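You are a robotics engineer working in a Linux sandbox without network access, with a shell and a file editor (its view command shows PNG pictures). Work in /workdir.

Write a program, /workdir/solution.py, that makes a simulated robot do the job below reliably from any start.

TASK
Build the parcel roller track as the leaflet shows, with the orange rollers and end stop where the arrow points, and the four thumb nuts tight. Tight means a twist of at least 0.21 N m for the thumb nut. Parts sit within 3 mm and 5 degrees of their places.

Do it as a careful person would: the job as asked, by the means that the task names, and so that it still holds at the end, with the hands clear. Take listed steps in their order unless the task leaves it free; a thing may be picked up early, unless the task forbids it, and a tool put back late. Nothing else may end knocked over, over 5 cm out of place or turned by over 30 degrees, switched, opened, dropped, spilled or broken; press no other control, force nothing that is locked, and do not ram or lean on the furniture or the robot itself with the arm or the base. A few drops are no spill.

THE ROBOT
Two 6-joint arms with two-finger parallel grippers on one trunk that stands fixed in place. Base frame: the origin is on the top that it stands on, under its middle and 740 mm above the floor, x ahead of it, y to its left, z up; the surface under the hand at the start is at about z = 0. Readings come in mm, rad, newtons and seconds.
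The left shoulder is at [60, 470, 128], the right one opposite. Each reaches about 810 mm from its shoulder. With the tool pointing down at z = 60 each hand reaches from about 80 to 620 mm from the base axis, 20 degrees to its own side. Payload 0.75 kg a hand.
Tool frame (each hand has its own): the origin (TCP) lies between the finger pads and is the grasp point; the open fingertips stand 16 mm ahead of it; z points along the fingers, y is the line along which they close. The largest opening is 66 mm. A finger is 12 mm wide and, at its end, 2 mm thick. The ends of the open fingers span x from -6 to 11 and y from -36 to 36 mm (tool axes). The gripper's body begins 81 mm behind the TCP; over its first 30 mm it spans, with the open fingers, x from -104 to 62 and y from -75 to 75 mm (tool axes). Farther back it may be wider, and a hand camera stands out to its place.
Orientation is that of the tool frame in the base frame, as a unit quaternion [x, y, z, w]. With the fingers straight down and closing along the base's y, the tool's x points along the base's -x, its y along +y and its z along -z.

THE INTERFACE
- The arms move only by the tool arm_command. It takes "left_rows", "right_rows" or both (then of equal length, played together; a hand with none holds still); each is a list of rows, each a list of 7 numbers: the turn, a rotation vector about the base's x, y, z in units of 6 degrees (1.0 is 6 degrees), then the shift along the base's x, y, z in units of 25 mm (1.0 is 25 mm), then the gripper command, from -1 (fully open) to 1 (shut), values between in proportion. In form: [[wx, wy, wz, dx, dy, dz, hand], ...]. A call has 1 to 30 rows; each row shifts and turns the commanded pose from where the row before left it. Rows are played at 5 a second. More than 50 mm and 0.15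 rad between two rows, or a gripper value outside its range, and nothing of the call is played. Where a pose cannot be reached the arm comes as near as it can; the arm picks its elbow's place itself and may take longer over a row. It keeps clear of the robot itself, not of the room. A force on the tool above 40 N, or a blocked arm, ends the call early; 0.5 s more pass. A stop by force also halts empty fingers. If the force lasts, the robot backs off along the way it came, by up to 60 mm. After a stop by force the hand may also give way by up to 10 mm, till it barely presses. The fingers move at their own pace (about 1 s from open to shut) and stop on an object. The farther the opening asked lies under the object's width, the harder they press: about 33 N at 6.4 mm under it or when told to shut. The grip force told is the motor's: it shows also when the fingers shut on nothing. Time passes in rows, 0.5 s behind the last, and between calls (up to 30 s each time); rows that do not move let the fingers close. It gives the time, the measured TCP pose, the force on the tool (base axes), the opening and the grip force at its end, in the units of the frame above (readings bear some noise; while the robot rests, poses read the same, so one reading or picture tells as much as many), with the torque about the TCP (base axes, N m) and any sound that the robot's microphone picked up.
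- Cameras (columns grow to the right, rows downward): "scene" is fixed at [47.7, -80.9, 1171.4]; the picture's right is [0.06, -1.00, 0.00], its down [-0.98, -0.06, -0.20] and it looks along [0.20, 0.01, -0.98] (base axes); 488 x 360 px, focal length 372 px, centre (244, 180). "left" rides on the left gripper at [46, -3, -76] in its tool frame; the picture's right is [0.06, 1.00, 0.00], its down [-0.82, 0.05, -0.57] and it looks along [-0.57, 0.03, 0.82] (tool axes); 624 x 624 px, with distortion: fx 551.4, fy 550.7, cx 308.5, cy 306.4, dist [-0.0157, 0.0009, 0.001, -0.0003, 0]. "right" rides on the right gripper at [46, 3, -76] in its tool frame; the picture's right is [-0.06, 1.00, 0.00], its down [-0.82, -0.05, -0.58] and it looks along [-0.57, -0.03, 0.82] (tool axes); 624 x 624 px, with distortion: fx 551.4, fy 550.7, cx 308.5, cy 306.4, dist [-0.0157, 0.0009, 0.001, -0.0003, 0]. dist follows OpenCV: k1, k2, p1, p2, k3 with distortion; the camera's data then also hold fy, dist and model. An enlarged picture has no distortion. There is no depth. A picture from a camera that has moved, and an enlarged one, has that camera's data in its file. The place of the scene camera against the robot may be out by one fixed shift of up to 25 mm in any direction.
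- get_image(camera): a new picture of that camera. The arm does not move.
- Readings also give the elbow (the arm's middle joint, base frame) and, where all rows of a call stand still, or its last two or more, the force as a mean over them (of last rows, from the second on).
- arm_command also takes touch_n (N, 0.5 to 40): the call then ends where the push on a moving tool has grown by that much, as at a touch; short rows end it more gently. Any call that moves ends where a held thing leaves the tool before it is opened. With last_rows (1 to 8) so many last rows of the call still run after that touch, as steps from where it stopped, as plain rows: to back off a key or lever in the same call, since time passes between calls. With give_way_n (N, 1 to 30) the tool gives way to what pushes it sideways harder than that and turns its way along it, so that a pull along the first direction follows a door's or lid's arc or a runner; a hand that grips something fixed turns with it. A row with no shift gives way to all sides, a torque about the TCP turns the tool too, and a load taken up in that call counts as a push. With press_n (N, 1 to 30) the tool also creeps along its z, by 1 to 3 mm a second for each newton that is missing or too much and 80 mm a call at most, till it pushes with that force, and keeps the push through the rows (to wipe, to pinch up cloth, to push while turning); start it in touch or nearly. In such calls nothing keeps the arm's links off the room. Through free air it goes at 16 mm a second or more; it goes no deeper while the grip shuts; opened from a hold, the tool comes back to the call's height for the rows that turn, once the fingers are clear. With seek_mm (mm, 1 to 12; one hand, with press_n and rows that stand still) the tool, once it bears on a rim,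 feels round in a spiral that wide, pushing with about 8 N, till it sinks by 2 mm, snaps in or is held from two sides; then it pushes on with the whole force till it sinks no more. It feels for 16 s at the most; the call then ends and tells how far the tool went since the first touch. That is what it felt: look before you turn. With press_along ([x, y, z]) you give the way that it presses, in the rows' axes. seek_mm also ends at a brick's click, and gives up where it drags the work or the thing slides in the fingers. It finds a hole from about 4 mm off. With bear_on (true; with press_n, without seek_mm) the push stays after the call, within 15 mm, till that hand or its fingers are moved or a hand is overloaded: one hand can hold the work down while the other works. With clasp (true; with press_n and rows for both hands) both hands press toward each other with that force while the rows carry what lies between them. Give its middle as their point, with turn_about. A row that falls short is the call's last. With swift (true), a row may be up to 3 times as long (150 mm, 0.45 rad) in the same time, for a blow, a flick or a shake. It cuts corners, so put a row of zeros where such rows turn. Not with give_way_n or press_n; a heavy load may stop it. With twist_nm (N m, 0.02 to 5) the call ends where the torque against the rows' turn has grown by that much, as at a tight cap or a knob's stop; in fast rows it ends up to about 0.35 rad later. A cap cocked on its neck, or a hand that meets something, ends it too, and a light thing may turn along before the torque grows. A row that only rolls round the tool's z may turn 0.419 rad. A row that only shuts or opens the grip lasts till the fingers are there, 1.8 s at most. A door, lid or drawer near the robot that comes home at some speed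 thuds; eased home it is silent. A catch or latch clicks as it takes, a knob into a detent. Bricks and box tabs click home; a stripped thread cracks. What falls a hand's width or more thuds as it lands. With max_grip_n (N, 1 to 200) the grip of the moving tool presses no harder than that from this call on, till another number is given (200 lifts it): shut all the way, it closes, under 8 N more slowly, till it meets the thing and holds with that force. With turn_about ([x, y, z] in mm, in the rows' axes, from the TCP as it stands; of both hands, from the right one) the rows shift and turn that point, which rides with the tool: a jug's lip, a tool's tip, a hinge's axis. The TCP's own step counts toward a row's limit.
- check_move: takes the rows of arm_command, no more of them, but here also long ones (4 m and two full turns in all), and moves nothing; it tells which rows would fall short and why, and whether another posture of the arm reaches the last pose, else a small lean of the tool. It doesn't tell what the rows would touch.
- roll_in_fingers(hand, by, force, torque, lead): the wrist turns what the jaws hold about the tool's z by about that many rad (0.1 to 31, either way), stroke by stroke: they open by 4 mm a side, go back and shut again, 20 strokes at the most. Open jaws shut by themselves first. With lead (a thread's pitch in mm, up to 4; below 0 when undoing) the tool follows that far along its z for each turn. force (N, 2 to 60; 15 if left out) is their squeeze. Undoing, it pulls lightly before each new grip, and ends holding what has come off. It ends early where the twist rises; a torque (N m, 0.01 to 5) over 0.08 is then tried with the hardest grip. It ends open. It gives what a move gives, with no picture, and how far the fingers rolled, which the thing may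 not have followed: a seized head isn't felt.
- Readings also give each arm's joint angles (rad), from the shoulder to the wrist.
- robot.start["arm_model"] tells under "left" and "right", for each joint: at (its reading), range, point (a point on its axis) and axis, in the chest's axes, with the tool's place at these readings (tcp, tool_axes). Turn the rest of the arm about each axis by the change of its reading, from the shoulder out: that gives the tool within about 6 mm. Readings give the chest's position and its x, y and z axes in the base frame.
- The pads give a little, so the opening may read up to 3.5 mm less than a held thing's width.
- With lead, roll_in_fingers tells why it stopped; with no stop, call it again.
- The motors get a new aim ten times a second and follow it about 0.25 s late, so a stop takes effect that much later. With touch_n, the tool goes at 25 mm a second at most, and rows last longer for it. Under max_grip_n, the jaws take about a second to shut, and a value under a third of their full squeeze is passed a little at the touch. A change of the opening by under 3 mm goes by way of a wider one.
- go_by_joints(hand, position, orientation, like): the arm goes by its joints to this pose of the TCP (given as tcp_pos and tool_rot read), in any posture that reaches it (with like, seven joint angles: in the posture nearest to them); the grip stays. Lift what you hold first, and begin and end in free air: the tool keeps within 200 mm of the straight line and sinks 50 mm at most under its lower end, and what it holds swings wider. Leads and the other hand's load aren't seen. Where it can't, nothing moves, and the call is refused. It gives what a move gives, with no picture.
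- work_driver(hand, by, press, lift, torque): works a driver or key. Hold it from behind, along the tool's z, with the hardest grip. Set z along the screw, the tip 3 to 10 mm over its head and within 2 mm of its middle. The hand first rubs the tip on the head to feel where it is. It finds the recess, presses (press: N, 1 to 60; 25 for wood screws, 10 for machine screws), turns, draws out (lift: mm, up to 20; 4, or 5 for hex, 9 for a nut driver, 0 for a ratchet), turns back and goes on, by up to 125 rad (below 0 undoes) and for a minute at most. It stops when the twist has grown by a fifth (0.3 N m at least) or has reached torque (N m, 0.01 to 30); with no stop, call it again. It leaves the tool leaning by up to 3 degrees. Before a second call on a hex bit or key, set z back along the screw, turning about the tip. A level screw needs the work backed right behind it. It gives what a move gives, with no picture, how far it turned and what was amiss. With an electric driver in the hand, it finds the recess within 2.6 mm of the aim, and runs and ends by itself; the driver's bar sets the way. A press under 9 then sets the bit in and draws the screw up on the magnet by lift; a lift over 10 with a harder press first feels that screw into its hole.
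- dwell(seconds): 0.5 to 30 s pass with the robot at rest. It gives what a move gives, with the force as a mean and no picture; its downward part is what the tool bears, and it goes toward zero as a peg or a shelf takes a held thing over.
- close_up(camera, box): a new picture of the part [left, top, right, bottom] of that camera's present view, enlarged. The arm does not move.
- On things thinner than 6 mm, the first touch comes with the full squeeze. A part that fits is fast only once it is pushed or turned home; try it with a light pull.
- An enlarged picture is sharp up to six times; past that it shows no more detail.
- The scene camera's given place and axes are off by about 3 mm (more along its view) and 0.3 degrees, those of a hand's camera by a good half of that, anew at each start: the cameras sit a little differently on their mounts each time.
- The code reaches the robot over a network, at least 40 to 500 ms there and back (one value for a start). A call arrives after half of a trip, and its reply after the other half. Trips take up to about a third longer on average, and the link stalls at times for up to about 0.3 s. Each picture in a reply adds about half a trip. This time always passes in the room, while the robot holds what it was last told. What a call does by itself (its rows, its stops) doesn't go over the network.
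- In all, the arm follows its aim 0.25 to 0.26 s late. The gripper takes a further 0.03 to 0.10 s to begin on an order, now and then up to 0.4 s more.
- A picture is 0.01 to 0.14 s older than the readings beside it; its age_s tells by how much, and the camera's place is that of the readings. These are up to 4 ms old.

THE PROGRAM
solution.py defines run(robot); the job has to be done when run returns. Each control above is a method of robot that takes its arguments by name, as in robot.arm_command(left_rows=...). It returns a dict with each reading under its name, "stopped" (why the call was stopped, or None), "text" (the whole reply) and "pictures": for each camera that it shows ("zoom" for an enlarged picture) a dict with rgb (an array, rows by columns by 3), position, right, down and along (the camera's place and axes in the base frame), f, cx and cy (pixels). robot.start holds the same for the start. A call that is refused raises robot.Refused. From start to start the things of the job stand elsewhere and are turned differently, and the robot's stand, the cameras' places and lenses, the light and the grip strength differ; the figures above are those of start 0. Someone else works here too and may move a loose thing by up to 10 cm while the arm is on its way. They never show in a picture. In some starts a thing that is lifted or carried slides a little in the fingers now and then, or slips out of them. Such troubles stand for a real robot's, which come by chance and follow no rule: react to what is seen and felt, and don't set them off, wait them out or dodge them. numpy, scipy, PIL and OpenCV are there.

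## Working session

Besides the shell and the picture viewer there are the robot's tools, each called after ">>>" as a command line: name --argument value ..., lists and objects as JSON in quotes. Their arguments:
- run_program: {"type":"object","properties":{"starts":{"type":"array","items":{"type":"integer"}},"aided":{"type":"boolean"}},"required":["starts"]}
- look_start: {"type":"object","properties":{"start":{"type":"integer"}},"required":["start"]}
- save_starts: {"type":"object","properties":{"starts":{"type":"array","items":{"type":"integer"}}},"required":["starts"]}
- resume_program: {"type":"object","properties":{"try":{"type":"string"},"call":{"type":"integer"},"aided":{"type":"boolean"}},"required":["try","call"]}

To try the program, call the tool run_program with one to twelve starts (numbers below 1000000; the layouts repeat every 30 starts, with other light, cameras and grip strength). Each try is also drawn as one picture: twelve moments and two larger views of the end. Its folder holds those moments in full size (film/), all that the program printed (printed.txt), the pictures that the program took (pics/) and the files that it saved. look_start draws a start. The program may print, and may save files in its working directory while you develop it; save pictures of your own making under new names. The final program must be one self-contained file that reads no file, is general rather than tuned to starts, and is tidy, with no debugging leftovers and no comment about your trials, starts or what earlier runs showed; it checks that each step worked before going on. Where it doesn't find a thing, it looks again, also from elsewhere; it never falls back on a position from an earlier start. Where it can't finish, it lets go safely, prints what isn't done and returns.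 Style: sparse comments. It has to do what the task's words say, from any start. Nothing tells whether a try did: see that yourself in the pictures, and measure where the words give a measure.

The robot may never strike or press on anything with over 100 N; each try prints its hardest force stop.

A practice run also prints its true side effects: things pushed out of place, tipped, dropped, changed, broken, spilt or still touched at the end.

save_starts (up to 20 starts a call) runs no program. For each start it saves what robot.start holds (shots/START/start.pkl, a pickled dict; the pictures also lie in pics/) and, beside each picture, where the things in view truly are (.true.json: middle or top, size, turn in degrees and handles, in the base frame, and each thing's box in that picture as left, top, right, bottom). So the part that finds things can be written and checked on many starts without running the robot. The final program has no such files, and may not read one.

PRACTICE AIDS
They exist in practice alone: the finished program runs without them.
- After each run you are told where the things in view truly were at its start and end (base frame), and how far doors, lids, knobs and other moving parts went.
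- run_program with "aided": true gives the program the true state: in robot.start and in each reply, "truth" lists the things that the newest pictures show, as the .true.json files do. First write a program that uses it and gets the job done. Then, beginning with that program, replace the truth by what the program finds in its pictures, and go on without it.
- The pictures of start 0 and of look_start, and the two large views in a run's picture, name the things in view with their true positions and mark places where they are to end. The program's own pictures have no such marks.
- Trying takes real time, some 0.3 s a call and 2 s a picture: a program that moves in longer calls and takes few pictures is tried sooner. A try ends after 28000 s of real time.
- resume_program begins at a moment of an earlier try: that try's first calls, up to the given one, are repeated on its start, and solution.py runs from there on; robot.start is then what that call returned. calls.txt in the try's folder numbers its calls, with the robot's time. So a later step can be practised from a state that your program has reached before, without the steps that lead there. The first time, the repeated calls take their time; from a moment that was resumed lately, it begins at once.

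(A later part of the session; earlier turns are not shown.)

```bash
cd /workdir && cat src/i_job.py
```

```text
# ---------------------------------------------------------------- the job

# Small shifts to try when a part has caught on a stud.
DITHER = [shift(*d) for d in .8 * np.array([[0, 0], [0, 0], [1, 0], [-.8, .6], [.3, -1], [.3, 1], [-.8, -.6]])]


class Job(Rig):
    def __init__(self, robot):
        super().__init__(robot)
        self.move, self.bed_astray = None, False

    # ------------------------------------------------------------ finding

    def park(self):
        for arm in self.arms:
            if self.world.bed.found:
                self.travel(arm, arm.aside(PI / 2, 230, 270))
            else:
                self.swing(arm, arm.aside(PI / 2, 230, 270))

    def review(self, view, part):
        """Fits the parts to a picture; tells whether it shows this loose part at or near its pose."""
        world = self.world
        if part.kind == 'nut':
            world.turn_faces(view, part)
        n, share = world.observe(view).get(part, (0, 0))
        if share < .5 and part.holder is None and world.acquire_lying(view, part, part.T, max(.66, share + .25)):
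            return True
        return share > .35 and n >= 15

    def survey(self):
        """Finds the parts, and learns from them where the arms and cameras truly are."""
        world = self.world
        self.park()
        for _ in range(3):
            overview = self.overview()
            discover(world, overview)
            if world.bed.found:
                break
        else:
            raise Trouble('the track bed is not to be seen')
        find_leaflets(world, overview)
        views = []
        for arm in self.arms:
            own = np.array([p.T[:3, 3] for p in world.known() if (p.T - world.bed.T)[1, 3] * arm.side > 0] or [world.bed.T[:3, 3]])
            middle = world.bed.T[:3, 3] * [1, 1, 0]
            targets = [middle, middle, middle + [0, 70 * arm.side, 0], own.mean(0), own[(own[:, 1] * arm.side).argmax()] - [0, 60 * arm.side, 0],
                       middle + [120, 100 * arm.side, 0], middle]
            count = 0
            for target in targets * 2:
                view = self.calibrate(arm, target, count)
                views += [view] * bool(view)
                count += bool(view)
                if count == len(targets):
                    break
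            else:
                raise Trouble('the %s camera does not show the parts' % arm.name)
            self.make_way(arm)
        world.refit(views + [overview])
        discover(world, overview)
        find_leaflets(world, overview)

    def calibrate(self, arm, target, count):
        """Looks at the target from where that tells most about the arm."""
        world, space = self.world, Space(self.world, arm)
        A = space.viewpoints(target, (420,) if count == 0 else (280, 350), 70 if count < 2 else 40)
        A = A[np.random.default_rng(len(A)).permutation(len(A))[:120]]
        if not len(A):
            return None
        gains = []
        for a in A:
            T, G = world.frame(arm, {arm.name: a})
            D = inv(adjoint(T)) @ (G - world.frame(world.bed)[1]) / doubt(.5, .5, .002, .002)[:, None]
            gains.append(np.linalg.slogdet(np.eye(6) + D @ world.P @ D.T)[1] * (count > 0) - .3 * abs(a - arm.a).max()
                         - 8 * (1 + T[2, 2]) * (count == 0))
        try:
            self.travel(arm, A[np.argmax(gains)])
        except Trouble:
            return None
        view, saved = self.look(arm), world.save()
        if count == 0:
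            world.aim(view)
        if mean_share(world.observe(view, limit=12 if count < 3 else 6)) < .5:
            world.restore(saved)
            return None
        return view

    def aim_at(self, target, distances, arm):
        """Brings a hand's camera to look at a spot from a new side."""
        self.grip(arm, 66)
        A = Space(self.world, arm, alone=True).viewpoints(target, distances, 30)
        A = A[abs(A - arm.a).max(1) > .3]
        if len(A):
            goal = A[np.argmin(4 * self.eye(arm, A)[:, 2, 2] + .4 * abs(A - arm.a).max(1))]
            self.clear_for(arm, goal[None])
            self.travel(arm, goal)

    def look_at(self, target, distances):
        arm = min(self.arms, key=lambda a: norm(a.shoulder[:2] - target[:2]))
        self.aim_at(target, distances, arm)
        return self.look(arm)

    def verify(self, part):
        """Looks at a loose part from near by, and gives it up if it is not there."""
        self.world.blur(part, doubt(1.5, 0, 0, 1 / part.shape.size))
        if not any(self.review(self.look_at(self.world.where(part)[:3, 3], d), part) for d in ((280, 340), (240, 400))):
            self.world.lose(part)
            part.found = False

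    def find_on_bed(self, part):
        """Looks whether a part that has left the fingers lies in one of its places, or hangs over it on the studs."""
        world, last = self.world, self.world.where(part)
        for goal in self.open_goals(part.kind):
            T = world.where(world.bed) @ goal
            if part.lost and norm((T - last)[:2, 3]) < 60:
                view = self.look_at(T[:3, 3], (280, 340))
                world.jostle()
                world.observe(view)
                tilts = [shift(z=STUD_STEP - goal[2, 3] - STUD_X * abs(p)) @ turn('y', p) for p in (0, .025, -.025, .05, -.05)]
                nudges = [np.eye(4)] + tilts[:{'rail': 5, 'bar': 5, 'stop': 1, 'spacer': 1}.get(part.kind, 0)]
                if world.acquire([view], part, lambda D: world.put(part, T @ D, world.bed, doubt(1, 1.5, .01, .01)), nudges, .66):
                    part.seat = goal
                    part.goal = goal if part.off_seat() < 2.8 else None

    def search(self, kind):
        """Looks for missing parts of a kind: where they were last, then from above, then all over the table."""
        world = self.world

        def missing():
            return [p for p in world.of(kind) if p.lost]

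        def scan(x, y, distances=(330, 400)):
            view = self.look_at(np.array([x, y, 0.]), distances)
            world.observe(view)
            area = np.clip([[x - 220, x + 220], [y - 220, y + 220]], *np.array(AREA).T[..., None])
            for part in discover(world, view, area, [kind]):
                self.verify(part)

        for part in missing():
            if part.found and kind != 'nut':
                self.find_on_bed(part)
            for distances in ((330, 380), (420, 480)) * part.found:
                if part.lost:
                    scan(*world.where(part)[:2, 3], distances)
        if missing():
            self.park()
            view = self.overview()
            world.observe(view)
            for part in discover(world, view, kinds=[kind]):
                self.verify(part)
            spots = np.array([[x, y, 0.] for y in (0, -170, 170, -340, 340, 500, -480) for x in (140, 320, 500)])
            racks = [T[:3, 3] for shape, T in world.fixtures() if shape is RACK and kind in ROLLERS]
            for x, y, _ in racks[::2] + sorted(spots, key=lambda X: coverage(world, view, X)):
                if missing():
                    scan(x, y)
        if missing():
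            world.ruled_out = []
            raise Trouble('a %s is not to be found' % NAMES[kind])

    def relocate(self):
        self.park()
        if not find_bed(self.world, self.overview()):
            raise Trouble('the track bed is not to be seen')
        self.bed_astray = False

    # ------------------------------------------------------------ carrying

    def clear_for(self, arm, A, reach=80):
        """Moves the other arm away if it is near any of these postures, or within reach of the fingers."""
        centres, radii = arm.balls(A)
        centres = np.concatenate([centres, apply(arm.tool(A), [[0, 0, -30]])], 1)
        there, sizes = Space(self.world, arm).other
        if (norm(centres[:, :, None] - there) - np.r_[radii, max(reach, 80)][:, None] - sizes).min() < 45:
            self.make_way(self.world.other(arm))

    def sight(self, move):
        """Looks at the part from the hand that is to take it; gives the pose to grip it in."""
        world, arm, part = self.world, move.arm, move.part
        planned = world.where(part) @ move.spin @ move.grasp
        world.blur(part, doubt(1, 0, 0, .5 / part.shape.size))
        if not self.review(self.look(arm), part):
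            world.lose(part)
            raise Trouble('the %s is not where it was' % NAMES[part.kind])
        T = world.where(part) @ move.spin @ move.grasp
        moved = norm((T - planned)[:3, 3])
        if moved > 25 or np.isinf(Space(world, arm, part, alone=True).site_costs(T[None], GRIPS[part.kind][0] + PICK_GAP - 2, 40)[0]):
            raise Trouble('the %s has to be taken another way' % NAMES[part.kind])
        return T

    def pick(self, move):
        world, arm, part = self.world, move.arm, move.part
        width, tips, _ = GRIPS[part.kind]
        T = world.where(part) @ move.spin @ move.grasp
        above = arm.solve(shift(z=LIFT) @ T)
        self.clear_for(arm, above[None], part.shape.size)
        arm.squeeze = -1.
        self.travel(arm, above)
        self.glide(arm, shift(z=LIFT - 8) @ T)
        T = self.sight(move)
        self.grip(arm, width + PICK_GAP)
        points, over = np.array([[-30., 0, 16], [30, 0, 16]]), shift(z=part.shape.hi[2] - tips + 8)
        self.glide(arm, over @ T)
        T = self.sight(move)
        if self.miss(arm, over @ T, points) > 2:
            self.settle(arm, over @ T, points, 2, 4)
        self.glide(arm, shift(z=6) @ T, 6)
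        self.settle(arm, T, points, .8, 4)
        self.grip(arm, 0)
        if not width - 4.5 < arm.width < width + 2:
            part.lost = True
            raise Trouble('the fingers missed the %s' % NAMES[part.kind])
        on_bed, T = part.holder is world.bed, world.where(part) @ move.spin
        part.origin = part.origin if on_bed else T
        world.put(part, T, arm, doubt(1, 1, .006, .006))
        arm.held = part
        if on_bed:
            self.withdraw(arm)
        else:
            self.rise(arm, LIFT)
        if not arm.held:
            raise Trouble('the %s sticks' % NAMES[part.kind])
        self.follow([self.look(arm)], part)

    def withdraw(self, arm):
        """Lifts a hand straight up, clear of the studs. It lets go of a part that sticks."""
        for _ in range(12):
            T = arm.tool()
            if T[2, 3] > 120:
                break
            self.glide(arm, shift(z=14) @ T, 7, touching=True)
            if arm.held and arm.tool()[2, 3] < T[2, 3] + 6:
                self.glide(arm, T, 7, touching=True)
                self.abandon(arm)

    def abandon(self, arm):
        """Opens the fingers; where the part then lies has to be found out."""
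        part = arm.held
        self.release(arm, None, self.world.where(part))
        self.world.lay(part, part.T * [[1], [1], [0], [1]])
        part.lost = True

    def follow(self, views, part):
        """Fits pictures of a held part, which may have slid in the fingers."""
        world, built = self.world, []
        for view in views:
            result = world.observe(view, [p for p in world.known() if p is not part])
            built += [result[p] for p in world.built() if p in result]
        if len(views) > 1 and sum(n * (s - .3) for n, s in built) < 0:
            self.bed_astray = True
            raise Trouble('the track bed is not where it was')
        if world.track(views, part) < .3:
            raise Trouble('the %s is not to be seen in the fingers' % NAMES[part.kind])

    def seat(self, move):
        """Where the part belongs on the bed; a roller goes by the rails as they lie."""
        if move.part.kind not in ROLLERS:
            return move.end
        x = move.goal[0, 3]
        a, b = sorted((apply(p.T, [x * np.sign(p.T[0, 0]), 0, 0]) for p in self.world.of('rail')), key=lambda X: X[1])
        return flat(*(a + b)[:2] / 2, 0, np.arctan2(a[0] - b[0], b[1] - a[1])) @ shift(-x) @ move.end

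    def target(self, z):
        """The tool pose that holds the part right over its place, at height z."""
        world, move = self.world, self.move
        return world.where(world.bed) @ shift(z=z - move.end[2, 3]) @ self.seat(move) @ inv(move.part.T)

    def heights(self):
        """How high the two ends of the held part are."""
        part = self.move.part
        return apply(self.world.where(part), key_points(part.kind)[:2])[:, 2]

    def watch(self, touched=False):
        arm, part = self.move.arm, self.move.part
        if touched:
            self.world.blur(self.world.bed, doubt(.7, 0, 0, .003))
        X = np.vstack([key_points(part.kind) + d for d in 45 * np.r_[np.eye(3), -np.eye(3)]])
        self.follow(self.look_together(arm, apply(self.world.where(part), X)), part)

    def enter(self, arm, part):
        """Brings the held part onto the studs or into the notches."""
        entry = entry_height(part.kind)

        def settle(z, tolerance, tries=8, aside=np.eye(4)):
            self.settle(arm, aside @ self.target(entry + z), apply(part.T, key_points(part.kind)), tolerance, tries)

        above = arm.solve(self.target(entry + HOVER))
        self.clear_for(arm, np.array([above, arm.solve(self.target(self.move.end[2, 3]))]), part.shape.size)
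        self.travel(arm, above)
        self.glide(arm, self.target(entry + HOVER - 6))
        self.post_watcher(arm, part)
        for aside in DITHER:
            self.world.jostle()
            settle(9, 1.5)
            for _ in range(4):
                self.watch()
                if self.miss(arm, self.target(self.heights().mean()), apply(part.T, key_points(part.kind))) < 2.5:
                    break
                settle(8, 1.)
            settle(5.5, 1.2, 3, aside)
            settle(2.5, .7, 7, aside)
            if part.kind == 'nut':
                if self.start_thread(arm):
                    return
            else:
                self.glide(arm, aside @ self.target(entry - 7), 3, touching=True)
                self.watch(touched=True)
                if self.heights().max() < entry - 3.5 and np.ptp(self.heights()) < 4.5:
                    return
            self.rise(arm, entry + 12 - self.heights().min())
        raise Trouble('the %s does not go in' % NAMES[part.kind])

    def pass_step(self, arm, part):
        """Lowers the held part over the step of the studs; where it catches, it is stirred round."""
        for radius in 0, 1.3, 2, 1.6, 2.6:
            self.glide(arm, self.target(STUD_STEP + 2.5), 3, touching=True)
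            if radius:
                self.stir(arm, self.target(STUD_STEP - 5), radius)
            else:
                self.glide(arm, self.target(STUD_STEP - 5), 2, touching=True)
            self.watch(touched=True)
            if self.heights().max() < STUD_STEP - 1.3:
                return
        raise Trouble('the %s does not go down' % NAMES[part.kind])

    def lower(self, arm, part):
        bottom = self.move.end[2, 3]
        for _ in range(3):
            z = self.heights().mean()
            for z in [*np.linspace(z, bottom + 3, max(0, int((z - bottom + 5) / 9)) + 1)[1:], bottom + .3, bottom - .3, bottom - 1.5]:
                if self.heights().mean() < bottom + 1.2:
                    return
                self.glide(arm, self.target(z), 5, touching=True)
                if self.heights().mean() > z + 6:
                    break
            if self.heights().mean() < bottom + 1.2:
                return
            self.rise(arm, 2)
            self.watch(touched=True)
        raise Trouble('the %s does not go down' % NAMES[part.kind])

    def release(self, arm, holder, T):
        part = arm.held
        self.grip(arm, GRIPS[part.kind][0] + PLACE_GAP)
        self.world.put(part, T, holder, doubt(1, .5, .5 / part.shape.size, 1 / part.shape.size))
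        arm.held = None

    def place(self, move):
        world, arm, part = self.world, move.arm, move.part
        if arm.held:
            self.enter(arm, part)
            if part.kind not in ROLLERS + ('nut',):
                self.pass_step(arm, part)
            if part.kind != 'nut':
                self.lower(arm, part)
            self.leave(move)
        if part.kind == 'nut':
            self.fasten(move)
        self.rise(arm, max(entry_height(part.kind) + HOVER - 5 - part.seat[2, 3], 30))
        self.grip(arm, 66)
        self.confirm(arm, part)
        part.goal, self.move = move.goal, None

    def leave(self, move):
        """Lets go of a part in its place; a nut is still at the top of its thread."""
        world, part = self.world, move.part
        part.seat = self.seat(move)
        z = np.clip(world.where(part)[2, 3], STUD_TOP - 3.5, STUD_TOP - 2) if part.kind == 'nut' else part.seat[2, 3]
        self.release(move.arm, world.bed, shift(z=z - part.seat[2, 3]) @ world.where(world.bed) @ part.seat)

    def confirm(self, arm, part):
        """Looks whether a part that was just let go sits in its place."""
        world = self.world
        world.jostle()
        for distances in None, (230, 280), (330, 380):
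            if distances:
                self.aim_at(world.where(part)[:3, 3], distances, arm)
            if part.kind == 'nut':
                world.blur(part, doubt(0, 1.5, 0, 0))
            if self.review(self.look(arm), part):
                break
        else:
            part.lost = part.kind != 'nut'
            raise Trouble('the %s is not to be seen in its place' % NAMES[part.kind])
        if part.off_seat() > 2.8:
            raise Trouble('the %s does not sit in its place' % NAMES[part.kind])

    def set_down(self, move):
        """Lays the held part on the table."""
        world, arm, part = self.world, move.arm, move.part
        above = arm.solve(shift(z=LIFT) @ move.end @ inv(part.T))
        self.clear_for(arm, above[None], part.shape.size)
        self.travel(arm, above)
        self.glide(arm, shift(z=30) @ move.end @ inv(part.T))
        self.follow([self.look(arm)], part)
        T = move.end @ inv(part.T)
        for z in 12, 4:
            self.glide(arm, shift(z=z) @ T, 6)
        for z in 0, -1, -2:
            if arm.tool()[2, 3] > T[2, 3] + .7:
                self.glide(arm, shift(z=z) @ T, 4, touching=True)
        self.release(arm, None, move.end)
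        world.lay(part, move.end)
        self.rise(arm, LIFT - 8)
        self.grip(arm, 66)
        self.move = None
        if not self.review(self.look(arm), part):
            world.lose(part)

    # ------------------------------------------------------------ the nuts

    def start_thread(self, arm):
        """Sets the held nut on the stud and turns it; tells whether it then holds against a light pull."""
        nut = pose(R=arm.drive.command[:3, :3]) @ arm.held.T
        rows = [np.zeros(6)] * 6 + [np.r_[-nut[:3, 2] * .13 / (6 * DEG), 0, 0, 0]] * 16
        self.send(arm, rows, press_n=3, turn_about=nut[:3, 3].tolist())
        z = self.world.where(arm.held)[2, 3]
        self.send(arm, np.zeros((7, 6)), press_n=4, press_along=nut[:3, 2].tolist())
        return self.world.where(arm.held)[2, 3] < min(z + 2.5, STUD_TOP + .5)

    def fasten(self, move):
        """Runs a started nut down, stroke by stroke, and tightens it."""
        world, arm, nut = self.world, move.arm, move.part
        wide = GRIPS['nut'][0] + 10

        def posture(height, roll=None):
            a = arm.solve(world.where(world.bed) @ shift(z=height) @ nut.seat @ move.grasp)
            return a if roll is None else np.r_[a[:5], roll]

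        rolls = np.arange(*arm.limits[:, 5], .1)
        fingers, rest = Space(world, arm, nut).clearance(np.array([posture(0, r) for r in rolls]), wide)
        blocked, middle = rolls[(fingers < .5) | (rest < 6)], posture(0)[5] + 1.6
        first = max(blocked[blocked < middle - 1], default=rolls[0]) + .15
        last = min(blocked[blocked > middle + 1], default=rolls[-1]) - .15
        seated, axis = False, np.array([[0, 0, 12.]])
        if norm((arm.tool() - world.where(nut))[:2, 3]) > 8:
            self.clear_for(arm, posture(35)[None])
            self.travel(arm, posture(35))
        for _ in range(30):
            height = max(0, (nut.T - nut.seat)[2, 3])
            self.grip(arm, wide)
            self.glide(arm, arm.tool(posture(height + 18, arm.a[5])))
            self.roll(arm, first - arm.a[5])
            self.settle(arm, arm.tool(posture(height + 13, first)), axis, 1.8, 4)
            self.settle(arm, arm.tool(posture(height, first)), axis, .8, 5)
            if seated and self.tighten(arm, last - first):
                nut.T = shift(z=-min(height, 1)) @ nut.T
                self.grip(arm, wide)
                return
            if not seated:
                self.grip(arm, GRIPS['nut'][0] - 3)
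                stopped = self.roll(arm, last - first, twist_nm=.1)
            if arm.width < GRIPS['nut'][0] - 5:
                nut.lost = True
                raise Trouble('the nut is not on its stud')
            drop = PITCH * (arm.a[5] - first) / (2 * PI)
            nut.T = shift(z=-min(drop, height)) @ nut.T
            seated = not seated and stopped or height - drop < -.3
        raise Trouble('a nut does not get tight')

    def tighten(self, arm, room):
        """Turns the nut slowly with the hardest grip; tells whether the twist got high enough."""
        self.grip(arm, 0)
        if not self.roll(arm, min(room - .4, 1.5), .025, twist_nm=.2):
            return False
        twists = []
        while len(twists) < 12 and max(twists, default=0) < FIRM:
            self.roll(arm, .02)
            twists.append(arm.twist)
        return max(twists) > TIGHT + .08

    # ------------------------------------------------------------ the order of work

    def recover(self):
        """After a mishap: notes what the hands still hold, and lifts them clear."""
        move = self.move
        for arm in self.arms:
            part = arm.held
            if part and arm.width < GRIPS[part.kind][0] - 6:
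                if part.kind == 'nut' and move.goal is not None and norm((arm.tool() - self.target(STUD_TOP))[:3, 3]) < 5:
                    self.leave(move)
                else:
                    self.abandon(arm)
            if not arm.held and arm.squeeze > -.9:
                self.grip(arm, min(arm.width + 10, 66) if arm.width > 5 else 20)
            self.withdraw(arm)
        if move and move.arm.held:
            move.failures += 1
            if move.failures > 1 and move.part.origin is not None:
                self.turn_back(move)
        elif move and not (move.part.kind == 'nut' and move.part.holder is self.world.bed and not move.part.lost):
            self.move = None

    def turn_back(self, move):
        move.end, move.goal = move.part.origin, None

    def step(self, kind):
        if self.bed_astray:
            self.relocate()
        if self.move is None:
            self.search(kind)
            goals = self.open_goals(kind)
            if not goals:
                return
            try:
                self.move = next_move(self.world, kind, goals)
            except Trouble:
                for part in self.world.of(kind):
                    if part.goal is None:
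                        self.verify(part)
                raise
            self.pick(self.move)
        if self.move.goal is None:
            self.set_down(self.move)
        else:
            self.place(self.move)

    def open_goals(self, kind):
        return [g for g in GOALS[kind] if not any(p.goal is g for p in self.world.of(kind))]

    def build(self):
        for kind in GOALS:
            troubles, upset = 0, False
            while self.open_goals(kind):
                try:
                    if upset:
                        self.recover()
                    upset = False
                    self.step(kind)
                except Trouble as trouble:
                    troubles, upset = troubles + 1, True
                    if troubles > 6 + 2 * COUNT[kind]:
                        raise
                    print('Trying again:', trouble)

    def put_back(self):
        self.recover()
        if self.move and self.move.arm.held:
            self.turn_back(self.move)
            self.set_down(self.move)

    def let_go(self):
        """Lowers what a hand still holds until it rests on something."""
        for arm in self.arms:
            if arm.held:
                height = apply(self.world.where(arm.held), arm.held.shape.skin)[:, 2].min()
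                self.send(arm, [[0, 0, 0, 0, 0, -.1]] * max(1, int(height / 2.5)), touch_n=10)
                self.abandon(arm)
                self.withdraw(arm)

    def inspect(self):
        world = self.world
        if len(world.built()) > 1:
            view = self.look_at(world.where(world.bed)[:3, 3], (360, 420))
            world.jostle()
            for part, (n, share) in world.observe(view).items():
                if part.goal is not None and n > 40 and (share < .15 or part.off_seat() > 3):
                    part.goal = None

    def finish(self):
        """Puts down what is still held, looks the work over and clears the hands away; gives the parts not in place."""
        for action in self.put_back, self.let_go, self.inspect, self.park:
            try:
                action()
            except Trouble as trouble:
                print('While clearing away:', trouble)
        return [NAMES[p.kind] for p in self.world.parts[1:] if p.goal is None]


def run(robot):
    job = Job(robot)
    try:
        job.survey()
        job.build()
    except Trouble as trouble:
        print('Giving up:', trouble)
    left = job.finish()
    print('Not done: ' + ', '.join(left) if left else 'Done: the track is built and its nuts are tight.')
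```

>>> run_program --starts '[9,10,11,12,13,14,15,16,17,18,19,20]' --aided true

```text
start 9: the program ran to its end; ended at 1831 s after 1121 calls; force stops 0; side effects: none; picture: runs/030_start9/film.png
truly, at the start (base frame, mm): track bed middle [300.0, 14.0, 39.0], turned -88.0 degrees; notched rail middle [315.0, 216.0, 15.0], turned -4.0 degrees; guide bar middle [346.0, 272.0, 8.0], turned 1.0 degrees; spacer middle [134.0, -194.0, 6.0], turned 53.0 degrees; notched rail middle [381.0, -215.0, 15.0], turned 0.0 degrees; guide bar middle [360.0, -256.0, 8.0], turned 2.0 degrees; spacer middle [107.0, -101.0, 6.0], turned -96.0 degrees; end stop middle [448.0, 2.0, 12.0], turned -10.0 degrees; steel roller middle [257.0, 400.0, 24.0], turned 0.0 degrees; steel roller middle [369.0, 400.0, 24.0], turned 0.0 degrees; steel roller middle [371.0, -380.0, 24.0], turned 0.0 degrees; steel roller middle [425.0, 400.0, 24.0], turned 0.0 degrees; brake roller middle [315.0, 400.0, 24.0], turned 0.0 degrees; brake roller middle [313.0, -380.0, 24.0], turned 0.0 degrees; thumb nut middle [440.0, 120.0, 8.0], turned -171.0 degrees; thumb nut middle [583.0, 262.0, 8.0], turned 54.0 degrees
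truly, at the end (base frame, mm): track bed middle [300.0, 13.0, 39.0], turned -88.0 degrees; notched rail middle [360.0, 15.0, 26.0], turned -88.0 degrees; guide bar middle [360.0, 14.0, 49.0], turned -88.0 degrees; notched rail middle [240.0, 11.0, 26.0], turned 92.0 degrees; guide bar middle [240.0, 12.0, 49.0], turned 92.0 degrees; spacer middle [356.0, 157.0, 63.0], turned -94.0 degrees; end stop middle [304.0, -129.0, 69.0], turned -88.0 degrees; steel roller middle [296.0, 121.0, 33.0], turned 92.0 degrees; steel roller middle [301.0, -23.0, 33.0], turned -88.0 degrees; steel roller middle [298.0, 84.0, 33.0], turned 92.0 degrees; steel roller middle [300.0, 13.0, 33.0], turned -88.0 degrees; steel roller middle [299.0, 49.0, 33.0], turned 92.0 degrees; brake roller middle [302.0, -59.0, 33.0], turned 92.0 degrees; brake roller middle [304.0, -95.0, 33.0], turned -88.0 degrees; thumb nut middle [235.0, 153.0, 76.0], turned -129.0 degrees; thumb nut middle [355.0, 157.0, 76.0], turned 145.0 degrees
Done: the track is built and its nuts are tight.
END call 1121 t 1830.6 cpu 150 MB 238

start 10: the program ran to its end; ended at 785 s after 508 calls; force stops 0; side effects: none; picture: runs/030_start10/film.png
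truly, at the start (base frame, mm): track bed middle [177.0, 0.0, 39.0], turned -84.0 degrees; notched rail middle [274.0, 234.0, 15.0], turned 172.0 degrees; guide bar middle [555.0, 302.0, 8.0], turned 176.0 degrees; spacer middle [325.0, 93.0, 6.0], turned 142.0 degrees; notched rail middle [385.0, -223.0, 15.0], turned 2.0 degrees; guide bar middle [332.0, -267.0, 8.0], turned -1.0 degrees; spacer middle [513.0, -335.0, 6.0], turned 30.0 degrees; end stop middle [483.0, -18.0, 12.0], turned -10.0 degrees; steel roller middle [257.0, 400.0, 24.0], turned 0.0 degrees; steel roller middle [257.0, -380.0, 24.0], turned 0.0 degrees; steel roller middle [369.0, 400.0, 24.0], turned 0.0 degrees; steel roller middle [371.0, -380.0, 24.0], turned 0.0 degrees; steel roller middle [425.0, 400.0, 24.0], turned 0.0 degrees; brake roller middle [315.0, 400.0, 24.0], turned 0.0 degrees; brake roller middle [313.0, -380.0, 24.0], turned 0.0 degrees; thumb nut middle [340.0, 44.0, 8.0], turned -141.0 degrees
truly, at the end (base frame, mm): track bed middle [177.0, 0.0, 39.0], turned -84.0 degrees; notched rail middle [237.0, 6.0, 26.0], turned 96.0 degrees; guide bar middle [440.0, 362.0, 14.0], turned 171.0 degrees; spacer middle [325.0, 93.0, 6.0], turned 142.0 degrees; notched rail middle [117.0, -7.0, 26.0], turned 96.0 degrees; guide bar middle [117.0, -7.0, 49.0], turned 96.0 degrees; spacer middle [513.0, -335.0, 6.0], turned 30.0 degrees; end stop middle [483.0, -18.0, 12.0], turned -10.0 degrees; steel roller middle [167.0, 106.0, 33.0], turned 96.0 degrees; steel roller middle [181.0, -37.0, 33.0], turned -84.0 degrees; steel roller middle [170.0, 71.0, 33.0], turned 96.0 degrees; steel roller middle [177.0, -1.0, 33.0], turned -84.0 degrees; steel roller middle [175.0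, 35.0, 33.0], turned 96.0 degrees; brake roller middle [185.0, -72.0, 33.0], turned 96.0 degrees; brake roller middle [188.0, -108.0, 33.0], turned -84.0 degrees; thumb nut middle [340.0, 44.0, 8.0], turned -141.0 degrees
Giving up: no arm can bring a guide bar to its place
Not done: guide bar, end stop, thumb nut, thumb nut, thumb nut, thumb nut, spacer, spacer
END call 508 t 785.2 cpu 169 MB 229

start 11: the program ran to its end; ended at 1811 s after 1160 calls; force stops 0; side effects: none; picture: runs/030_start11/film.png
truly, at the start (base frame, mm): track bed middle [295.0, -4.0, 39.0], turned -86.0 degrees; notched rail middle [377.0, 253.0, 15.0], turned 0.0 degrees; guide bar middle [368.0, 292.0, 8.0], turned 0.0 degrees; spacer middle [441.0, 156.0, 6.0], turned 119.0 degrees; notched rail middle [381.0, -215.0, 15.0], turned 0.0 degrees; guide bar middle [245.0, -262.0, 8.0], turned 175.0 degrees; spacer middle [132.0, -40.0, 6.0], turned 118.0 degrees; end stop middle [488.0, -36.0, 12.0], turned 5.0 degrees; steel roller middle [257.0, 400.0, 24.0], turned 0.0 degrees; steel roller middle [369.0, 400.0, 24.0], turned 0.0 degrees; steel roller middle [371.0, -380.0, 24.0], turned 0.0 degrees; steel roller middle [425.0, 400.0, 24.0], turned 0.0 degrees; brake roller middle [315.0, 400.0, 24.0], turned 0.0 degrees; thumb nut middle [373.0, 203.0, 8.0], turned -5.0 degrees; thumb nut middle [411.0, 62.0, 8.0], turned 90.0 degrees; thumb nut middle [427.0, -150.0, 8.0], turned 85.0 degrees
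truly, at the end (base frame, mm): track bed middle [294.0, -4.0, 39.0], turned -86.0 degrees; notched rail middle [355.0, -1.0, 26.0], turned -86.0 degrees; guide bar middle [354.0, 0.0, 49.0], turned -86.0 degrees; notched rail middle [234.0, -8.0, 26.0], turned 94.0 degrees; guide bar middle [234.0, -9.0, 49.0], turned -86.0 degrees; spacer middle [226.0, 133.0, 63.0], turned 81.0 degrees; end stop middle [303.0, -146.0, 69.0], turned 94.0 degrees; steel roller middle [287.0, 67.0, 33.0], turned 94.0 degrees; steel roller middle [294.0, -40.0, 33.0], turned -86.0 degrees; steel roller middle [285.0, 103.0, 33.0], turned 94.0 degrees; steel roller middle [292.0, -4.0, 33.0], turned -86.0 degrees; steel roller middle [289.0, 31.0, 33.0], turned 94.0 degrees; brake roller middle [296.0, -76.0, 33.0], turned 94.0 degrees; brake roller middle [299.0, -112.0, 33.0], turned -86.0 degrees; thumb nut middle [225.0, 133.0, 76.0], turned 119.0 degrees; thumb nut middle [345.0, 141.0, 76.0], turned 115.0 degrees
Done: the track is built and its nuts are tight.
END call 1160 t 1811.4 cpu 235 MB 245

start 12: the program ran to its end; ended at 1785 s after 1104 calls; force stops 0; side effects: none; picture: runs/030_start12/film.png
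truly, at the start (base frame, mm): track bed middle [289.0, 92.0, 39.0], turned -85.0 degrees; notched rail middle [359.0, 295.0, 15.0], turned 4.0 degrees; guide bar middle [379.0, 359.0, 8.0], turned 0.0 degrees; spacer middle [495.0, -130.0, 6.0], turned 108.0 degrees; notched rail middle [402.0, -175.0, 15.0], turned 0.0 degrees; guide bar middle [361.0, -224.0, 8.0], turned -5.0 degrees; spacer middle [91.0, -37.0, 6.0], turned -146.0 degrees; end stop middle [476.0, 7.0, 12.0], turned 0.0 degrees; steel roller middle [257.0, 450.0, 24.0], turned 0.0 degrees; steel roller middle [257.0, -330.0, 24.0], turned 0.0 degrees; steel roller middle [369.0, 450.0, 24.0], turned 0.0 degrees; steel roller middle [371.0, -330.0, 24.0], turned 0.0 degrees; steel roller middle [425.0, 450.0, 24.0], turned 0.0 degrees; brake roller middle [315.0, 450.0, 24.0], turned 0.0 degrees; brake roller middle [313.0, -330.0, 24.0], turned 0.0 degrees; thumb nut middle [479.0, 120.0, 8.0], turned -96.0 degrees
truly, at the end (base frame, mm): track bed middle [289.0, 91.0, 39.0], turned -85.0 degrees; notched rail middle [349.0, 95.0, 26.0], turned -85.0 degrees; guide bar middle [349.0, 96.0, 49.0], turned -85.0 degrees; spacer middle [336.0, 238.0, 63.0], turned 139.0 degrees; notched rail middle [230.0, 85.0, 26.0], turned 95.0 degrees; guide bar middle [229.0, 86.0, 49.0], turned 95.0 degrees; spacer middle [218.0, 228.0, 63.0], turned 165.0 degrees; end stop middle [301.0, -51.0, 69.0], turned -85.0 degrees; steel roller middle [281.0, 162.0, 33.0], turned 95.0 degrees; steel roller middle [287.0, 91.0, 33.0], turned 95.0 degrees; steel roller middle [278.0, 198.0, 33.0], turned 95.0 degrees; steel roller middle [290.0, 55.0, 33.0], turned -85.0 degrees; steel roller middle [284.0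, 126.0, 33.0], turned 95.0 degrees; brake roller middle [293.0, 18.0, 33.0], turned 95.0 degrees; brake roller middle [296.0, -17.0, 33.0], turned -85.0 degrees; thumb nut middle [217.0, 228.0, 76.0], turned -31.0 degrees
Done: the track is built and its nuts are tight.
END call 1104 t 1784.4 cpu 147 MB 244

start 13: the program ran to its end; ended at 1689 s after 1080 calls; force stops 0; side effects: none; picture: runs/030_start13/film.png
truly, at the start (base frame, mm): track bed middle [296.0, 33.0, 39.0], turned -88.0 degrees; notched rail middle [387.0, 251.0, 15.0], turned 2.0 degrees; guide bar middle [325.0, 299.0, 8.0], turned 1.0 degrees; spacer middle [419.0, 195.0, 6.0], turned -123.0 degrees; notched rail middle [313.0, -206.0, 15.0], turned -11.0 degrees; guide bar middle [356.0, -277.0, 8.0], turned -1.0 degrees; spacer middle [135.0, 4.0, 6.0], turned -111.0 degrees; end stop middle [489.0, 2.0, 12.0], turned -5.0 degrees; steel roller middle [257.0, 400.0, 24.0], turned 0.0 degrees; steel roller middle [257.0, -380.0, 24.0], turned 0.0 degrees; steel roller middle [369.0, 400.0, 24.0], turned 0.0 degrees; steel roller middle [371.0, -380.0, 24.0], turned 0.0 degrees; steel roller middle [425.0, 400.0, 24.0], turned 0.0 degrees; brake roller middle [315.0, 400.0, 24.0], turned 0.0 degrees; brake roller middle [313.0, -380.0, 24.0], turned 0.0 degrees; thumb nut middle [537.0, 328.0, 8.0], turned 88.0 degrees
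truly, at the end (base frame, mm): track bed middle [295.0, 34.0, 39.0], turned -88.0 degrees; notched rail middle [354.0, 37.0, 26.0], turned -88.0 degrees; guide bar middle [355.0, 36.0, 49.0], turned -88.0 degrees; notched rail middle [235.0, 32.0, 26.0], turned 92.0 degrees; guide bar middle [235.0, 32.0, 49.0], turned 92.0 degrees; spacer middle [350.0, 178.0, 63.0], turned -155.0 degrees; end stop middle [301.0, -108.0, 69.0], turned -88.0 degrees; steel roller middle [290.0, 143.0, 33.0], turned 92.0 degrees; steel roller middle [294.0, 35.0, 33.0], turned -88.0 degrees; steel roller middle [294.0, 70.0, 33.0], turned 92.0 degrees; steel roller middle [298.0, -1.0, 33.0], turned -88.0 degrees; steel roller middle [292.0, 106.0, 33.0], turned 92.0 degrees; brake roller middle [298.0, -38.0, 33.0], turned 92.0 degrees; brake roller middle [299.0, -74.0, 33.0], turned -88.0 degrees; thumb nut middle [230.0, 174.0, 76.0], turned 142.0 degrees; thumb nut middle [350.0, 178.0, 76.0], turned 38.0 degrees
Done: the track is built and its nuts are tight.
END call 1080 t 1688.8 cpu 143 MB 249

start 14: the program ran to its end; ended at 1917 s after 1086 calls; force stops 0; side effects: none; picture: runs/030_start14/film.png
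truly, at the start (base frame, mm): track bed middle [183.0, 26.0, 39.0], turned -106.0 degrees; notched rail middle [381.0, 235.0, 15.0], turned 0.0 degrees; guide bar middle [196.0, 283.0, 8.0], turned -1.0 degrees; spacer middle [330.0, -101.0, 6.0], turned 50.0 degrees; notched rail middle [399.0, -223.0, 15.0], turned 2.0 degrees; guide bar middle [280.0, -275.0, 8.0], turned -174.0 degrees; spacer middle [401.0, 186.0, 6.0], turned -19.0 degrees; end stop middle [456.0, -19.0, 12.0], turned 3.0 degrees; steel roller middle [257.0, 400.0, 24.0], turned 0.0 degrees; steel roller middle [369.0, 400.0, 24.0], turned 0.0 degrees; steel roller middle [371.0, -380.0, 24.0], turned 0.0 degrees; steel roller middle [425.0, 400.0, 24.0], turned 0.0 degrees; brake roller middle [315.0, 400.0, 24.0], turned 0.0 degrees; brake roller middle [313.0, -380.0, 24.0], turned 0.0 degrees; thumb nut middle [458.0, 194.0, 8.0], turned 80.0 degrees; thumb nut middle [404.0, 27.0, 8.0], turned 69.0 degrees
truly, at the end (base frame, mm): track bed middle [182.0, 26.0, 39.0], turned -105.0 degrees; notched rail middle [124.0, 43.0, 26.0], turned -105.0 degrees; guide bar middle [124.0, 42.0, 49.0], turned -105.0 degrees; spacer middle [277.0, 147.0, 63.0], turned 5.0 degrees; notched rail middle [241.0, 10.0, 26.0], turned 75.0 degrees; guide bar middle [241.0, 10.0, 49.0], turned -105.0 degrees; spacer middle [162.0, 179.0, 63.0], turned -111.0 degrees; end stop middle [146.0, -110.0, 69.0], turned 74.0 degrees; steel roller middle [211.0, 130.0, 33.0], turned 74.0 degrees; steel roller middle [173.0, -9.0, 33.0], turned -106.0 degrees; steel roller middle [202.0, 95.0, 33.0], turned 74.0 degrees; steel roller middle [183.0, 26.0, 33.0], turned -105.0 degrees; steel roller middle [191.0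, 62.0, 33.0], turned 74.0 degrees; brake roller middle [165.0, -43.0, 33.0], turned 75.0 degrees; brake roller middle [154.0, -77.0, 33.0], turned -105.0 degrees; thumb nut middle [162.0, 179.0, 76.0], turned 64.0 degrees
Giving up: no arm can bring a thumb nut to its place
Not done: thumb nut
END call 1086 t 1916.9 cpu 512 MB 222

start 15: the program ran to its end; ended at 1847 s after 1094 calls; force stops 0; side effects: none; picture: runs/030_start15/film.png
truly, at the start (base frame, mm): track bed middle [243.0, 81.0, 39.0], turned -71.0 degrees; notched rail middle [324.0, 307.0, 15.0], turned 0.0 degrees; guide bar middle [331.0, 340.0, 8.0], turned 0.0 degrees; spacer middle [442.0, 129.0, 6.0], turned -153.0 degrees; notched rail middle [316.0, -184.0, 15.0], turned 1.0 degrees; guide bar middle [324.0, -238.0, 8.0], turned 0.0 degrees; spacer middle [434.0, 259.0, 6.0], turned -35.0 degrees; end stop middle [427.0, 4.0, 12.0], turned -13.0 degrees; steel roller middle [207.0, 450.0, 24.0], turned 0.0 degrees; steel roller middle [207.0, -330.0, 24.0], turned 0.0 degrees; steel roller middle [319.0, 450.0, 24.0], turned 0.0 degrees; steel roller middle [321.0, -330.0, 24.0], turned 0.0 degrees; steel roller middle [375.0, 450.0, 24.0], turned 0.0 degrees; brake roller middle [265.0, 450.0, 24.0], turned 0.0 degrees; brake roller middle [263.0, -330.0, 24.0], turned 0.0 degrees; thumb nut middle [440.0, 402.0, 8.0], turned 25.0 degrees
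truly, at the end (base frame, mm): track bed middle [243.0, 81.0, 39.0], turned -71.0 degrees; notched rail middle [299.0, 101.0, 26.0], turned -71.0 degrees; guide bar middle [300.0, 101.0, 49.0], turned -71.0 degrees; spacer middle [252.0, 235.0, 63.0], turned 168.0 degrees; notched rail middle [186.0, 61.0, 26.0], turned 109.0 degrees; guide bar middle [186.0, 61.0, 49.0], turned 109.0 degrees; spacer middle [139.0, 195.0, 63.0], turned -77.0 degrees; end stop middle [290.0, -54.0, 69.0], turned -71.0 degrees; steel roller middle [209.0, 184.0, 33.0], turned 109.0 degrees; steel roller middle [257.0, 47.0, 33.0], turned -71.0 degrees; steel roller middle [233.0, 115.0, 33.0], turned 109.0 degrees; steel roller middle [245.0, 82.0, 33.0], turned -71.0 degrees; steel roller middle [221.0, 149.0, 33.0], turned 109.0 degrees; brake roller middle [269.0, 14.0, 33.0], turned 109.0 degrees; brake roller middle [281.0, -21.0, 33.0], turned -71.0 degrees; thumb nut middle [252.0, 235.0, 76.0], turned 78.0 degrees
Done: the track is built and its nuts are tight.
END call 1094 t 1847.3 cpu 180 MB 240

start 16: the program ran to its end; ended at 853 s after 557 calls; force stops 0; side effects: none; picture: runs/030_start16/film.png
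truly, at the start (base frame, mm): track bed middle [153.0, 37.0, 39.0], turned 84.0 degrees; notched rail middle [370.0, 254.0, 15.0], turned -1.0 degrees; guide bar middle [370.0, 297.0, 8.0], turned -1.0 degrees; spacer middle [495.0, 338.0, 6.0], turned -2.0 degrees; notched rail middle [274.0, -192.0, 15.0], turned 177.0 degrees; guide bar middle [392.0, -250.0, 8.0], turned -2.0 degrees; spacer middle [408.0, -82.0, 6.0], turned -172.0 degrees; end stop middle [500.0, 36.0, 12.0], turned -1.0 degrees; steel roller middle [257.0, 400.0, 24.0], turned 0.0 degrees; steel roller middle [257.0, -380.0, 24.0], turned 0.0 degrees; steel roller middle [369.0, 400.0, 24.0], turned 0.0 degrees; steel roller middle [371.0, -380.0, 24.0], turned 0.0 degrees; steel roller middle [425.0, 400.0, 24.0], turned 0.0 degrees; brake roller middle [315.0, 400.0, 24.0], turned 0.0 degrees; brake roller middle [313.0, -380.0, 24.0], turned 0.0 degrees; thumb nut middle [431.0, 169.0, 8.0], turned -126.0 degrees
truly, at the end (base frame, mm): track bed middle [153.0, 37.0, 39.0], turned 84.0 degrees; notched rail middle [94.0, 43.0, 26.0], turned -96.0 degrees; guide bar middle [94.0, 43.0, 49.0], turned -96.0 degrees; spacer middle [495.0, 338.0, 6.0], turned -2.0 degrees; notched rail middle [212.0, 31.0, 26.0], turned -96.0 degrees; guide bar middle [212.0, 31.0, 49.0], turned 84.0 degrees; spacer middle [408.0, -82.0, 6.0], turned -172.0 degrees; end stop middle [500.0, 36.0, 12.0], turned -1.0 degrees; steel roller middle [158.0, 73.0, 33.0], turned 84.0 degrees; steel roller middle [146.0, -34.0, 33.0], turned -96.0 degrees; steel roller middle [154.0, 36.0, 33.0], turned 84.0 degrees; steel roller middle [142.0, -71.0, 33.0], turned -96.0 degrees; steel roller middle [150.0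, 1.0, 33.0], turned 84.0 degrees; brake roller middle [166.0, 144.0, 33.0], turned 84.0 degrees; brake roller middle [161.0, 109.0, 33.0], turned -96.0 degrees; thumb nut middle [431.0, 169.0, 8.0], turned -126.0 degrees
Giving up: no arm can bring a end stop to its place
Not done: end stop, thumb nut, thumb nut, thumb nut, thumb nut, spacer, spacer
END call 557 t 853.1 cpu 166 MB 222

start 17: the program ran to its end; ended at 1914 s after 1065 calls; force stops 0; side effects: none; picture: runs/030_start17/film.png
truly, at the start (base frame, mm): track bed middle [205.0, 1.0, 39.0], turned -77.0 degrees; notched rail middle [364.0, 250.0, 15.0], turned 0.0 degrees; guide bar middle [424.0, 292.0, 8.0], turned 1.0 degrees; spacer middle [164.0, 243.0, 6.0], turned -137.0 degrees; notched rail middle [402.0, -224.0, 15.0], turned 0.0 degrees; guide bar middle [358.0, -284.0, 8.0], turned 2.0 degrees; spacer middle [440.0, -157.0, 6.0], turned -103.0 degrees; end stop middle [499.0, 35.0, 12.0], turned 3.0 degrees; steel roller middle [257.0, 400.0, 24.0], turned 0.0 degrees; steel roller middle [369.0, 400.0, 24.0], turned 0.0 degrees; steel roller middle [371.0, -380.0, 24.0], turned 0.0 degrees; steel roller middle [425.0, 400.0, 24.0], turned 0.0 degrees; brake roller middle [315.0, 400.0, 24.0], turned 0.0 degrees; brake roller middle [313.0, -380.0, 24.0], turned 0.0 degrees; thumb nut middle [383.0, 93.0, 8.0], turned 179.0 degrees; thumb nut middle [455.0, 203.0, 8.0], turned -65.0 degrees
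truly, at the end (base frame, mm): track bed middle [205.0, 1.0, 39.0], turned -77.0 degrees; notched rail middle [263.0, 14.0, 26.0], turned -77.0 degrees; guide bar middle [263.0, 15.0, 49.0], turned -77.0 degrees; spacer middle [231.0, 154.0, 63.0], turned -139.0 degrees; notched rail middle [147.0, -13.0, 26.0], turned 103.0 degrees; guide bar middle [146.0, -13.0, 49.0], turned 103.0 degrees; spacer middle [115.0, 125.0, 63.0], turned -106.0 degrees; end stop middle [237.0, -138.0, 69.0], turned -77.0 degrees; steel roller middle [187.0, 71.0, 33.0], turned 103.0 degrees; steel roller middle [203.0, 0.0, 33.0], turned -77.0 degrees; steel roller middle [195.0, 36.0, 33.0], turned 103.0 degrees; steel roller middle [211.0, -35.0, 33.0], turned -77.0 degrees; steel roller middle [179.0, 106.0, 33.0], turned 103.0 degrees; brake roller middle [219.0, -69.0, 33.0], turned 103.0 degrees; brake roller middle [227.0, -105.0, 33.0], turned -77.0 degrees; thumb nut middle [114.0, 126.0, 76.0], turned -136.0 degrees
Giving up: the right arm cannot reach
Not done: thumb nut, thumb nut
END call 1065 t 1914.0 cpu 380 MB 226

start 18: the program ran to its end; ended at 1618 s after 943 calls; force stops 0; side effects: none; picture: runs/030_start18/film.png
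truly, at the start (base frame, mm): track bed middle [270.0, 43.0, 39.0], turned -91.0 degrees; notched rail middle [381.0, 235.0, 15.0], turned 0.0 degrees; guide bar middle [290.0, 291.0, 8.0], turned -4.0 degrees; spacer middle [478.0, -118.0, 6.0], turned 26.0 degrees; notched rail middle [375.0, -228.0, 15.0], turned 1.0 degrees; guide bar middle [381.0, -270.0, 8.0], turned 0.0 degrees; spacer middle [408.0, -175.0, 6.0], turned -126.0 degrees; end stop middle [492.0, -11.0, 12.0], turned 8.0 degrees; steel roller middle [257.0, 400.0, 24.0], turned 0.0 degrees; steel roller middle [257.0, -380.0, 24.0], turned 0.0 degrees; steel roller middle [369.0, 400.0, 24.0], turned 0.0 degrees; steel roller middle [371.0, -380.0, 24.0], turned 0.0 degrees; steel roller middle [425.0, 400.0, 24.0], turned 0.0 degrees; brake roller middle [315.0, 400.0, 24.0], turned 0.0 degrees; brake roller middle [313.0, -380.0, 24.0], turned 0.0 degrees; thumb nut middle [400.0, 150.0, 8.0], turned 72.0 degrees
truly, at the end (base frame, mm): track bed middle [270.0, 43.0, 39.0], turned -91.0 degrees; notched rail middle [377.0, 230.0, 9.0], turned 1.0 degrees; guide bar middle [290.0, 291.0, 8.0], turned -4.0 degrees; spacer middle [478.0, -118.0, 6.0], turned 26.0 degrees; notched rail middle [210.0, 45.0, 26.0], turned 89.0 degrees; guide bar middle [381.0, -270.0, 8.0], turned 0.0 degrees; spacer middle [408.0, -175.0, 6.0], turned -126.0 degrees; end stop middle [492.0, -11.0, 12.0], turned 8.0 degrees; steel roller middle [257.0, 400.0, 24.0], turned 0.0 degrees; steel roller middle [257.0, -380.0, 24.0], turned 0.0 degrees; steel roller middle [369.0, 400.0, 24.0], turned 0.0 degrees; steel roller middle [371.0, -380.0, 24.0], turned 0.0 degrees; steel roller middle [425.0, 400.0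, 24.0], turned 0.0 degrees; brake roller middle [315.0, 400.0, 24.0], turned 0.0 degrees; brake roller middle [313.0, -380.0, 24.0], turned 0.0 degrees; thumb nut middle [400.0, 150.0, 8.0], turned 72.0 degrees
Giving up: a notched rail is not to be found
Not done: notched rail, guide bar, guide bar, end stop, brake roller, brake roller, steel roller, steel roller, steel roller, steel roller, steel roller, thumb nut, thumb nut, thumb nut, thumb nut, spacer, spacer
END call 943 t 1618.2 cpu 256 MB 223

start 19: the program ran to its end; ended at 930 s after 480 calls; force stops 0; side effects: none; picture: runs/030_start19/film.png
truly, at the start (base frame, mm): track bed middle [288.0, 132.0, 39.0], turned -85.0 degrees; notched rail middle [364.0, 354.0, 15.0], turned -1.0 degrees; guide bar middle [401.0, 397.0, 8.0], turned 2.0 degrees; notched rail middle [233.0, -109.0, 15.0], turned 173.0 degrees; guide bar middle [381.0, -170.0, 8.0], turned 0.0 degrees; spacer middle [417.0, 72.0, 6.0], turned 49.0 degrees; end stop middle [482.0, 139.0, 12.0], turned -7.0 degrees; steel roller middle [257.0, 500.0, 24.0], turned 0.0 degrees; steel roller middle [257.0, -280.0, 24.0], turned 0.0 degrees; steel roller middle [369.0, 500.0, 24.0], turned 0.0 degrees; steel roller middle [371.0, -280.0, 24.0], turned 0.0 degrees; steel roller middle [425.0, 500.0, 24.0], turned 0.0 degrees; brake roller middle [315.0, 500.0, 24.0], turned 0.0 degrees; brake roller middle [313.0, -280.0, 24.0], turned 0.0 degrees; thumb nut middle [418.0, 142.0, 8.0], turned -139.0 degrees; thumb nut middle [408.0, 20.0, 8.0], turned 84.0 degrees
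truly, at the end (base frame, mm): track bed middle [288.0, 132.0, 39.0], turned -85.0 degrees; notched rail middle [348.0, 137.0, 26.0], turned -85.0 degrees; guide bar middle [404.0, 403.0, 8.0], turned 25.0 degrees; notched rail middle [228.0, 127.0, 26.0], turned -85.0 degrees; guide bar middle [224.0, 200.0, 75.0], turned 95.0 degrees; spacer middle [417.0, 72.0, 6.0], turned 49.0 degrees; end stop middle [474.0, 142.0, 12.0], turned -11.0 degrees; steel roller middle [282.0, 204.0, 33.0], turned -85.0 degrees; steel roller middle [287.0, 133.0, 33.0], turned 95.0 degrees; steel roller middle [280.0, 240.0, 33.0], turned -85.0 degrees; steel roller middle [291.0, 97.0, 33.0], turned 95.0 degrees; steel roller middle [286.0, 168.0, 33.0], turned -85.0 degrees; brake roller middle [295.0, 60.0, 33.0], turned -85.0 degrees; brake roller middle [298.0, 24.0, 33.0], turned -85.0 degrees; thumb nut middle [418.0, 142.0, 8.0], turned -139.0 degrees; thumb nut middle [408.0, 20.0, 8.0], turned 84.0 degrees
Giving up: the right arm cannot reach
Not done: notched rail, guide bar, guide bar, end stop, thumb nut, thumb nut, thumb nut, thumb nut, spacer, spacer
END call 480 t 930.0 cpu 177 MB 219

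start 20: the program ran to its end; ended at 785 s after 551 calls; force stops 0; side effects: none; picture: runs/030_start20/film.png
truly, at the start (base frame, mm): track bed middle [287.0, 64.0, 39.0], turned -87.0 degrees; notched rail middle [122.0, 212.0, 15.0], turned 92.0 degrees; guide bar middle [322.0, 298.0, 8.0], turned 14.0 degrees; notched rail middle [423.0, -176.0, 15.0], turned 3.0 degrees; guide bar middle [381.0, -220.0, 8.0], turned 0.0 degrees; end stop middle [481.0, 60.0, 12.0], turned 0.0 degrees; steel roller middle [257.0, 450.0, 24.0], turned 0.0 degrees; steel roller middle [257.0, -330.0, 24.0], turned 0.0 degrees; steel roller middle [369.0, 450.0, 24.0], turned 0.0 degrees; steel roller middle [371.0, -330.0, 24.0], turned 0.0 degrees; steel roller middle [425.0, 450.0, 24.0], turned 0.0 degrees; brake roller middle [315.0, 450.0, 24.0], turned 0.0 degrees; brake roller middle [313.0, -330.0, 24.0], turned 0.0 degrees; thumb nut middle [404.0, 174.0, 8.0], turned -75.0 degrees; thumb nut middle [489.0, 456.0, 8.0], turned 154.0 degrees; thumb nut middle [498.0, -262.0, 8.0], turned -88.0 degrees
truly, at the end (base frame, mm): track bed middle [287.0, 64.0, 39.0], turned -87.0 degrees; notched rail middle [346.0, 66.0, 26.0], turned 93.0 degrees; guide bar middle [347.0, 66.0, 49.0], turned -88.0 degrees; spacer middle [416.0, 113.0, 6.0], turned 71.0 degrees; notched rail middle [227.0, 61.0, 26.0], turned 93.0 degrees; guide bar middle [227.0, 62.0, 49.0], turned 93.0 degrees; spacer middle [162.0, -65.0, 6.0], turned -43.0 degrees; end stop middle [111.0, 53.0, 12.0], turned 0.0 degrees; steel roller middle [282.0, 172.0, 33.0], turned 93.0 degrees; steel roller middle [287.0, 64.0, 33.0], turned -87.0 degrees; steel roller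 middle [283.0, 136.0, 33.0], turned 93.0 degrees; steel roller middle [288.0, 27.0, 33.0], turned -87.0 degrees; steel roller middle [285.0, 99.0, 33.0], turned 92.0 degrees; brake roller middle [290.0, -8.0, 33.0], turned 93.0 degrees; brake roller middle [292.0, -44.0, 33.0], turned -87.0 degrees; thumb nut middle [404.0, 174.0, 8.0], turned -75.0 degrees
Giving up: no free way for the right arm
Not done: end stop, thumb nut, thumb nut, thumb nut, thumb nut, spacer, spacer
END call 551 t 784.9 cpu 99 MB 242
```

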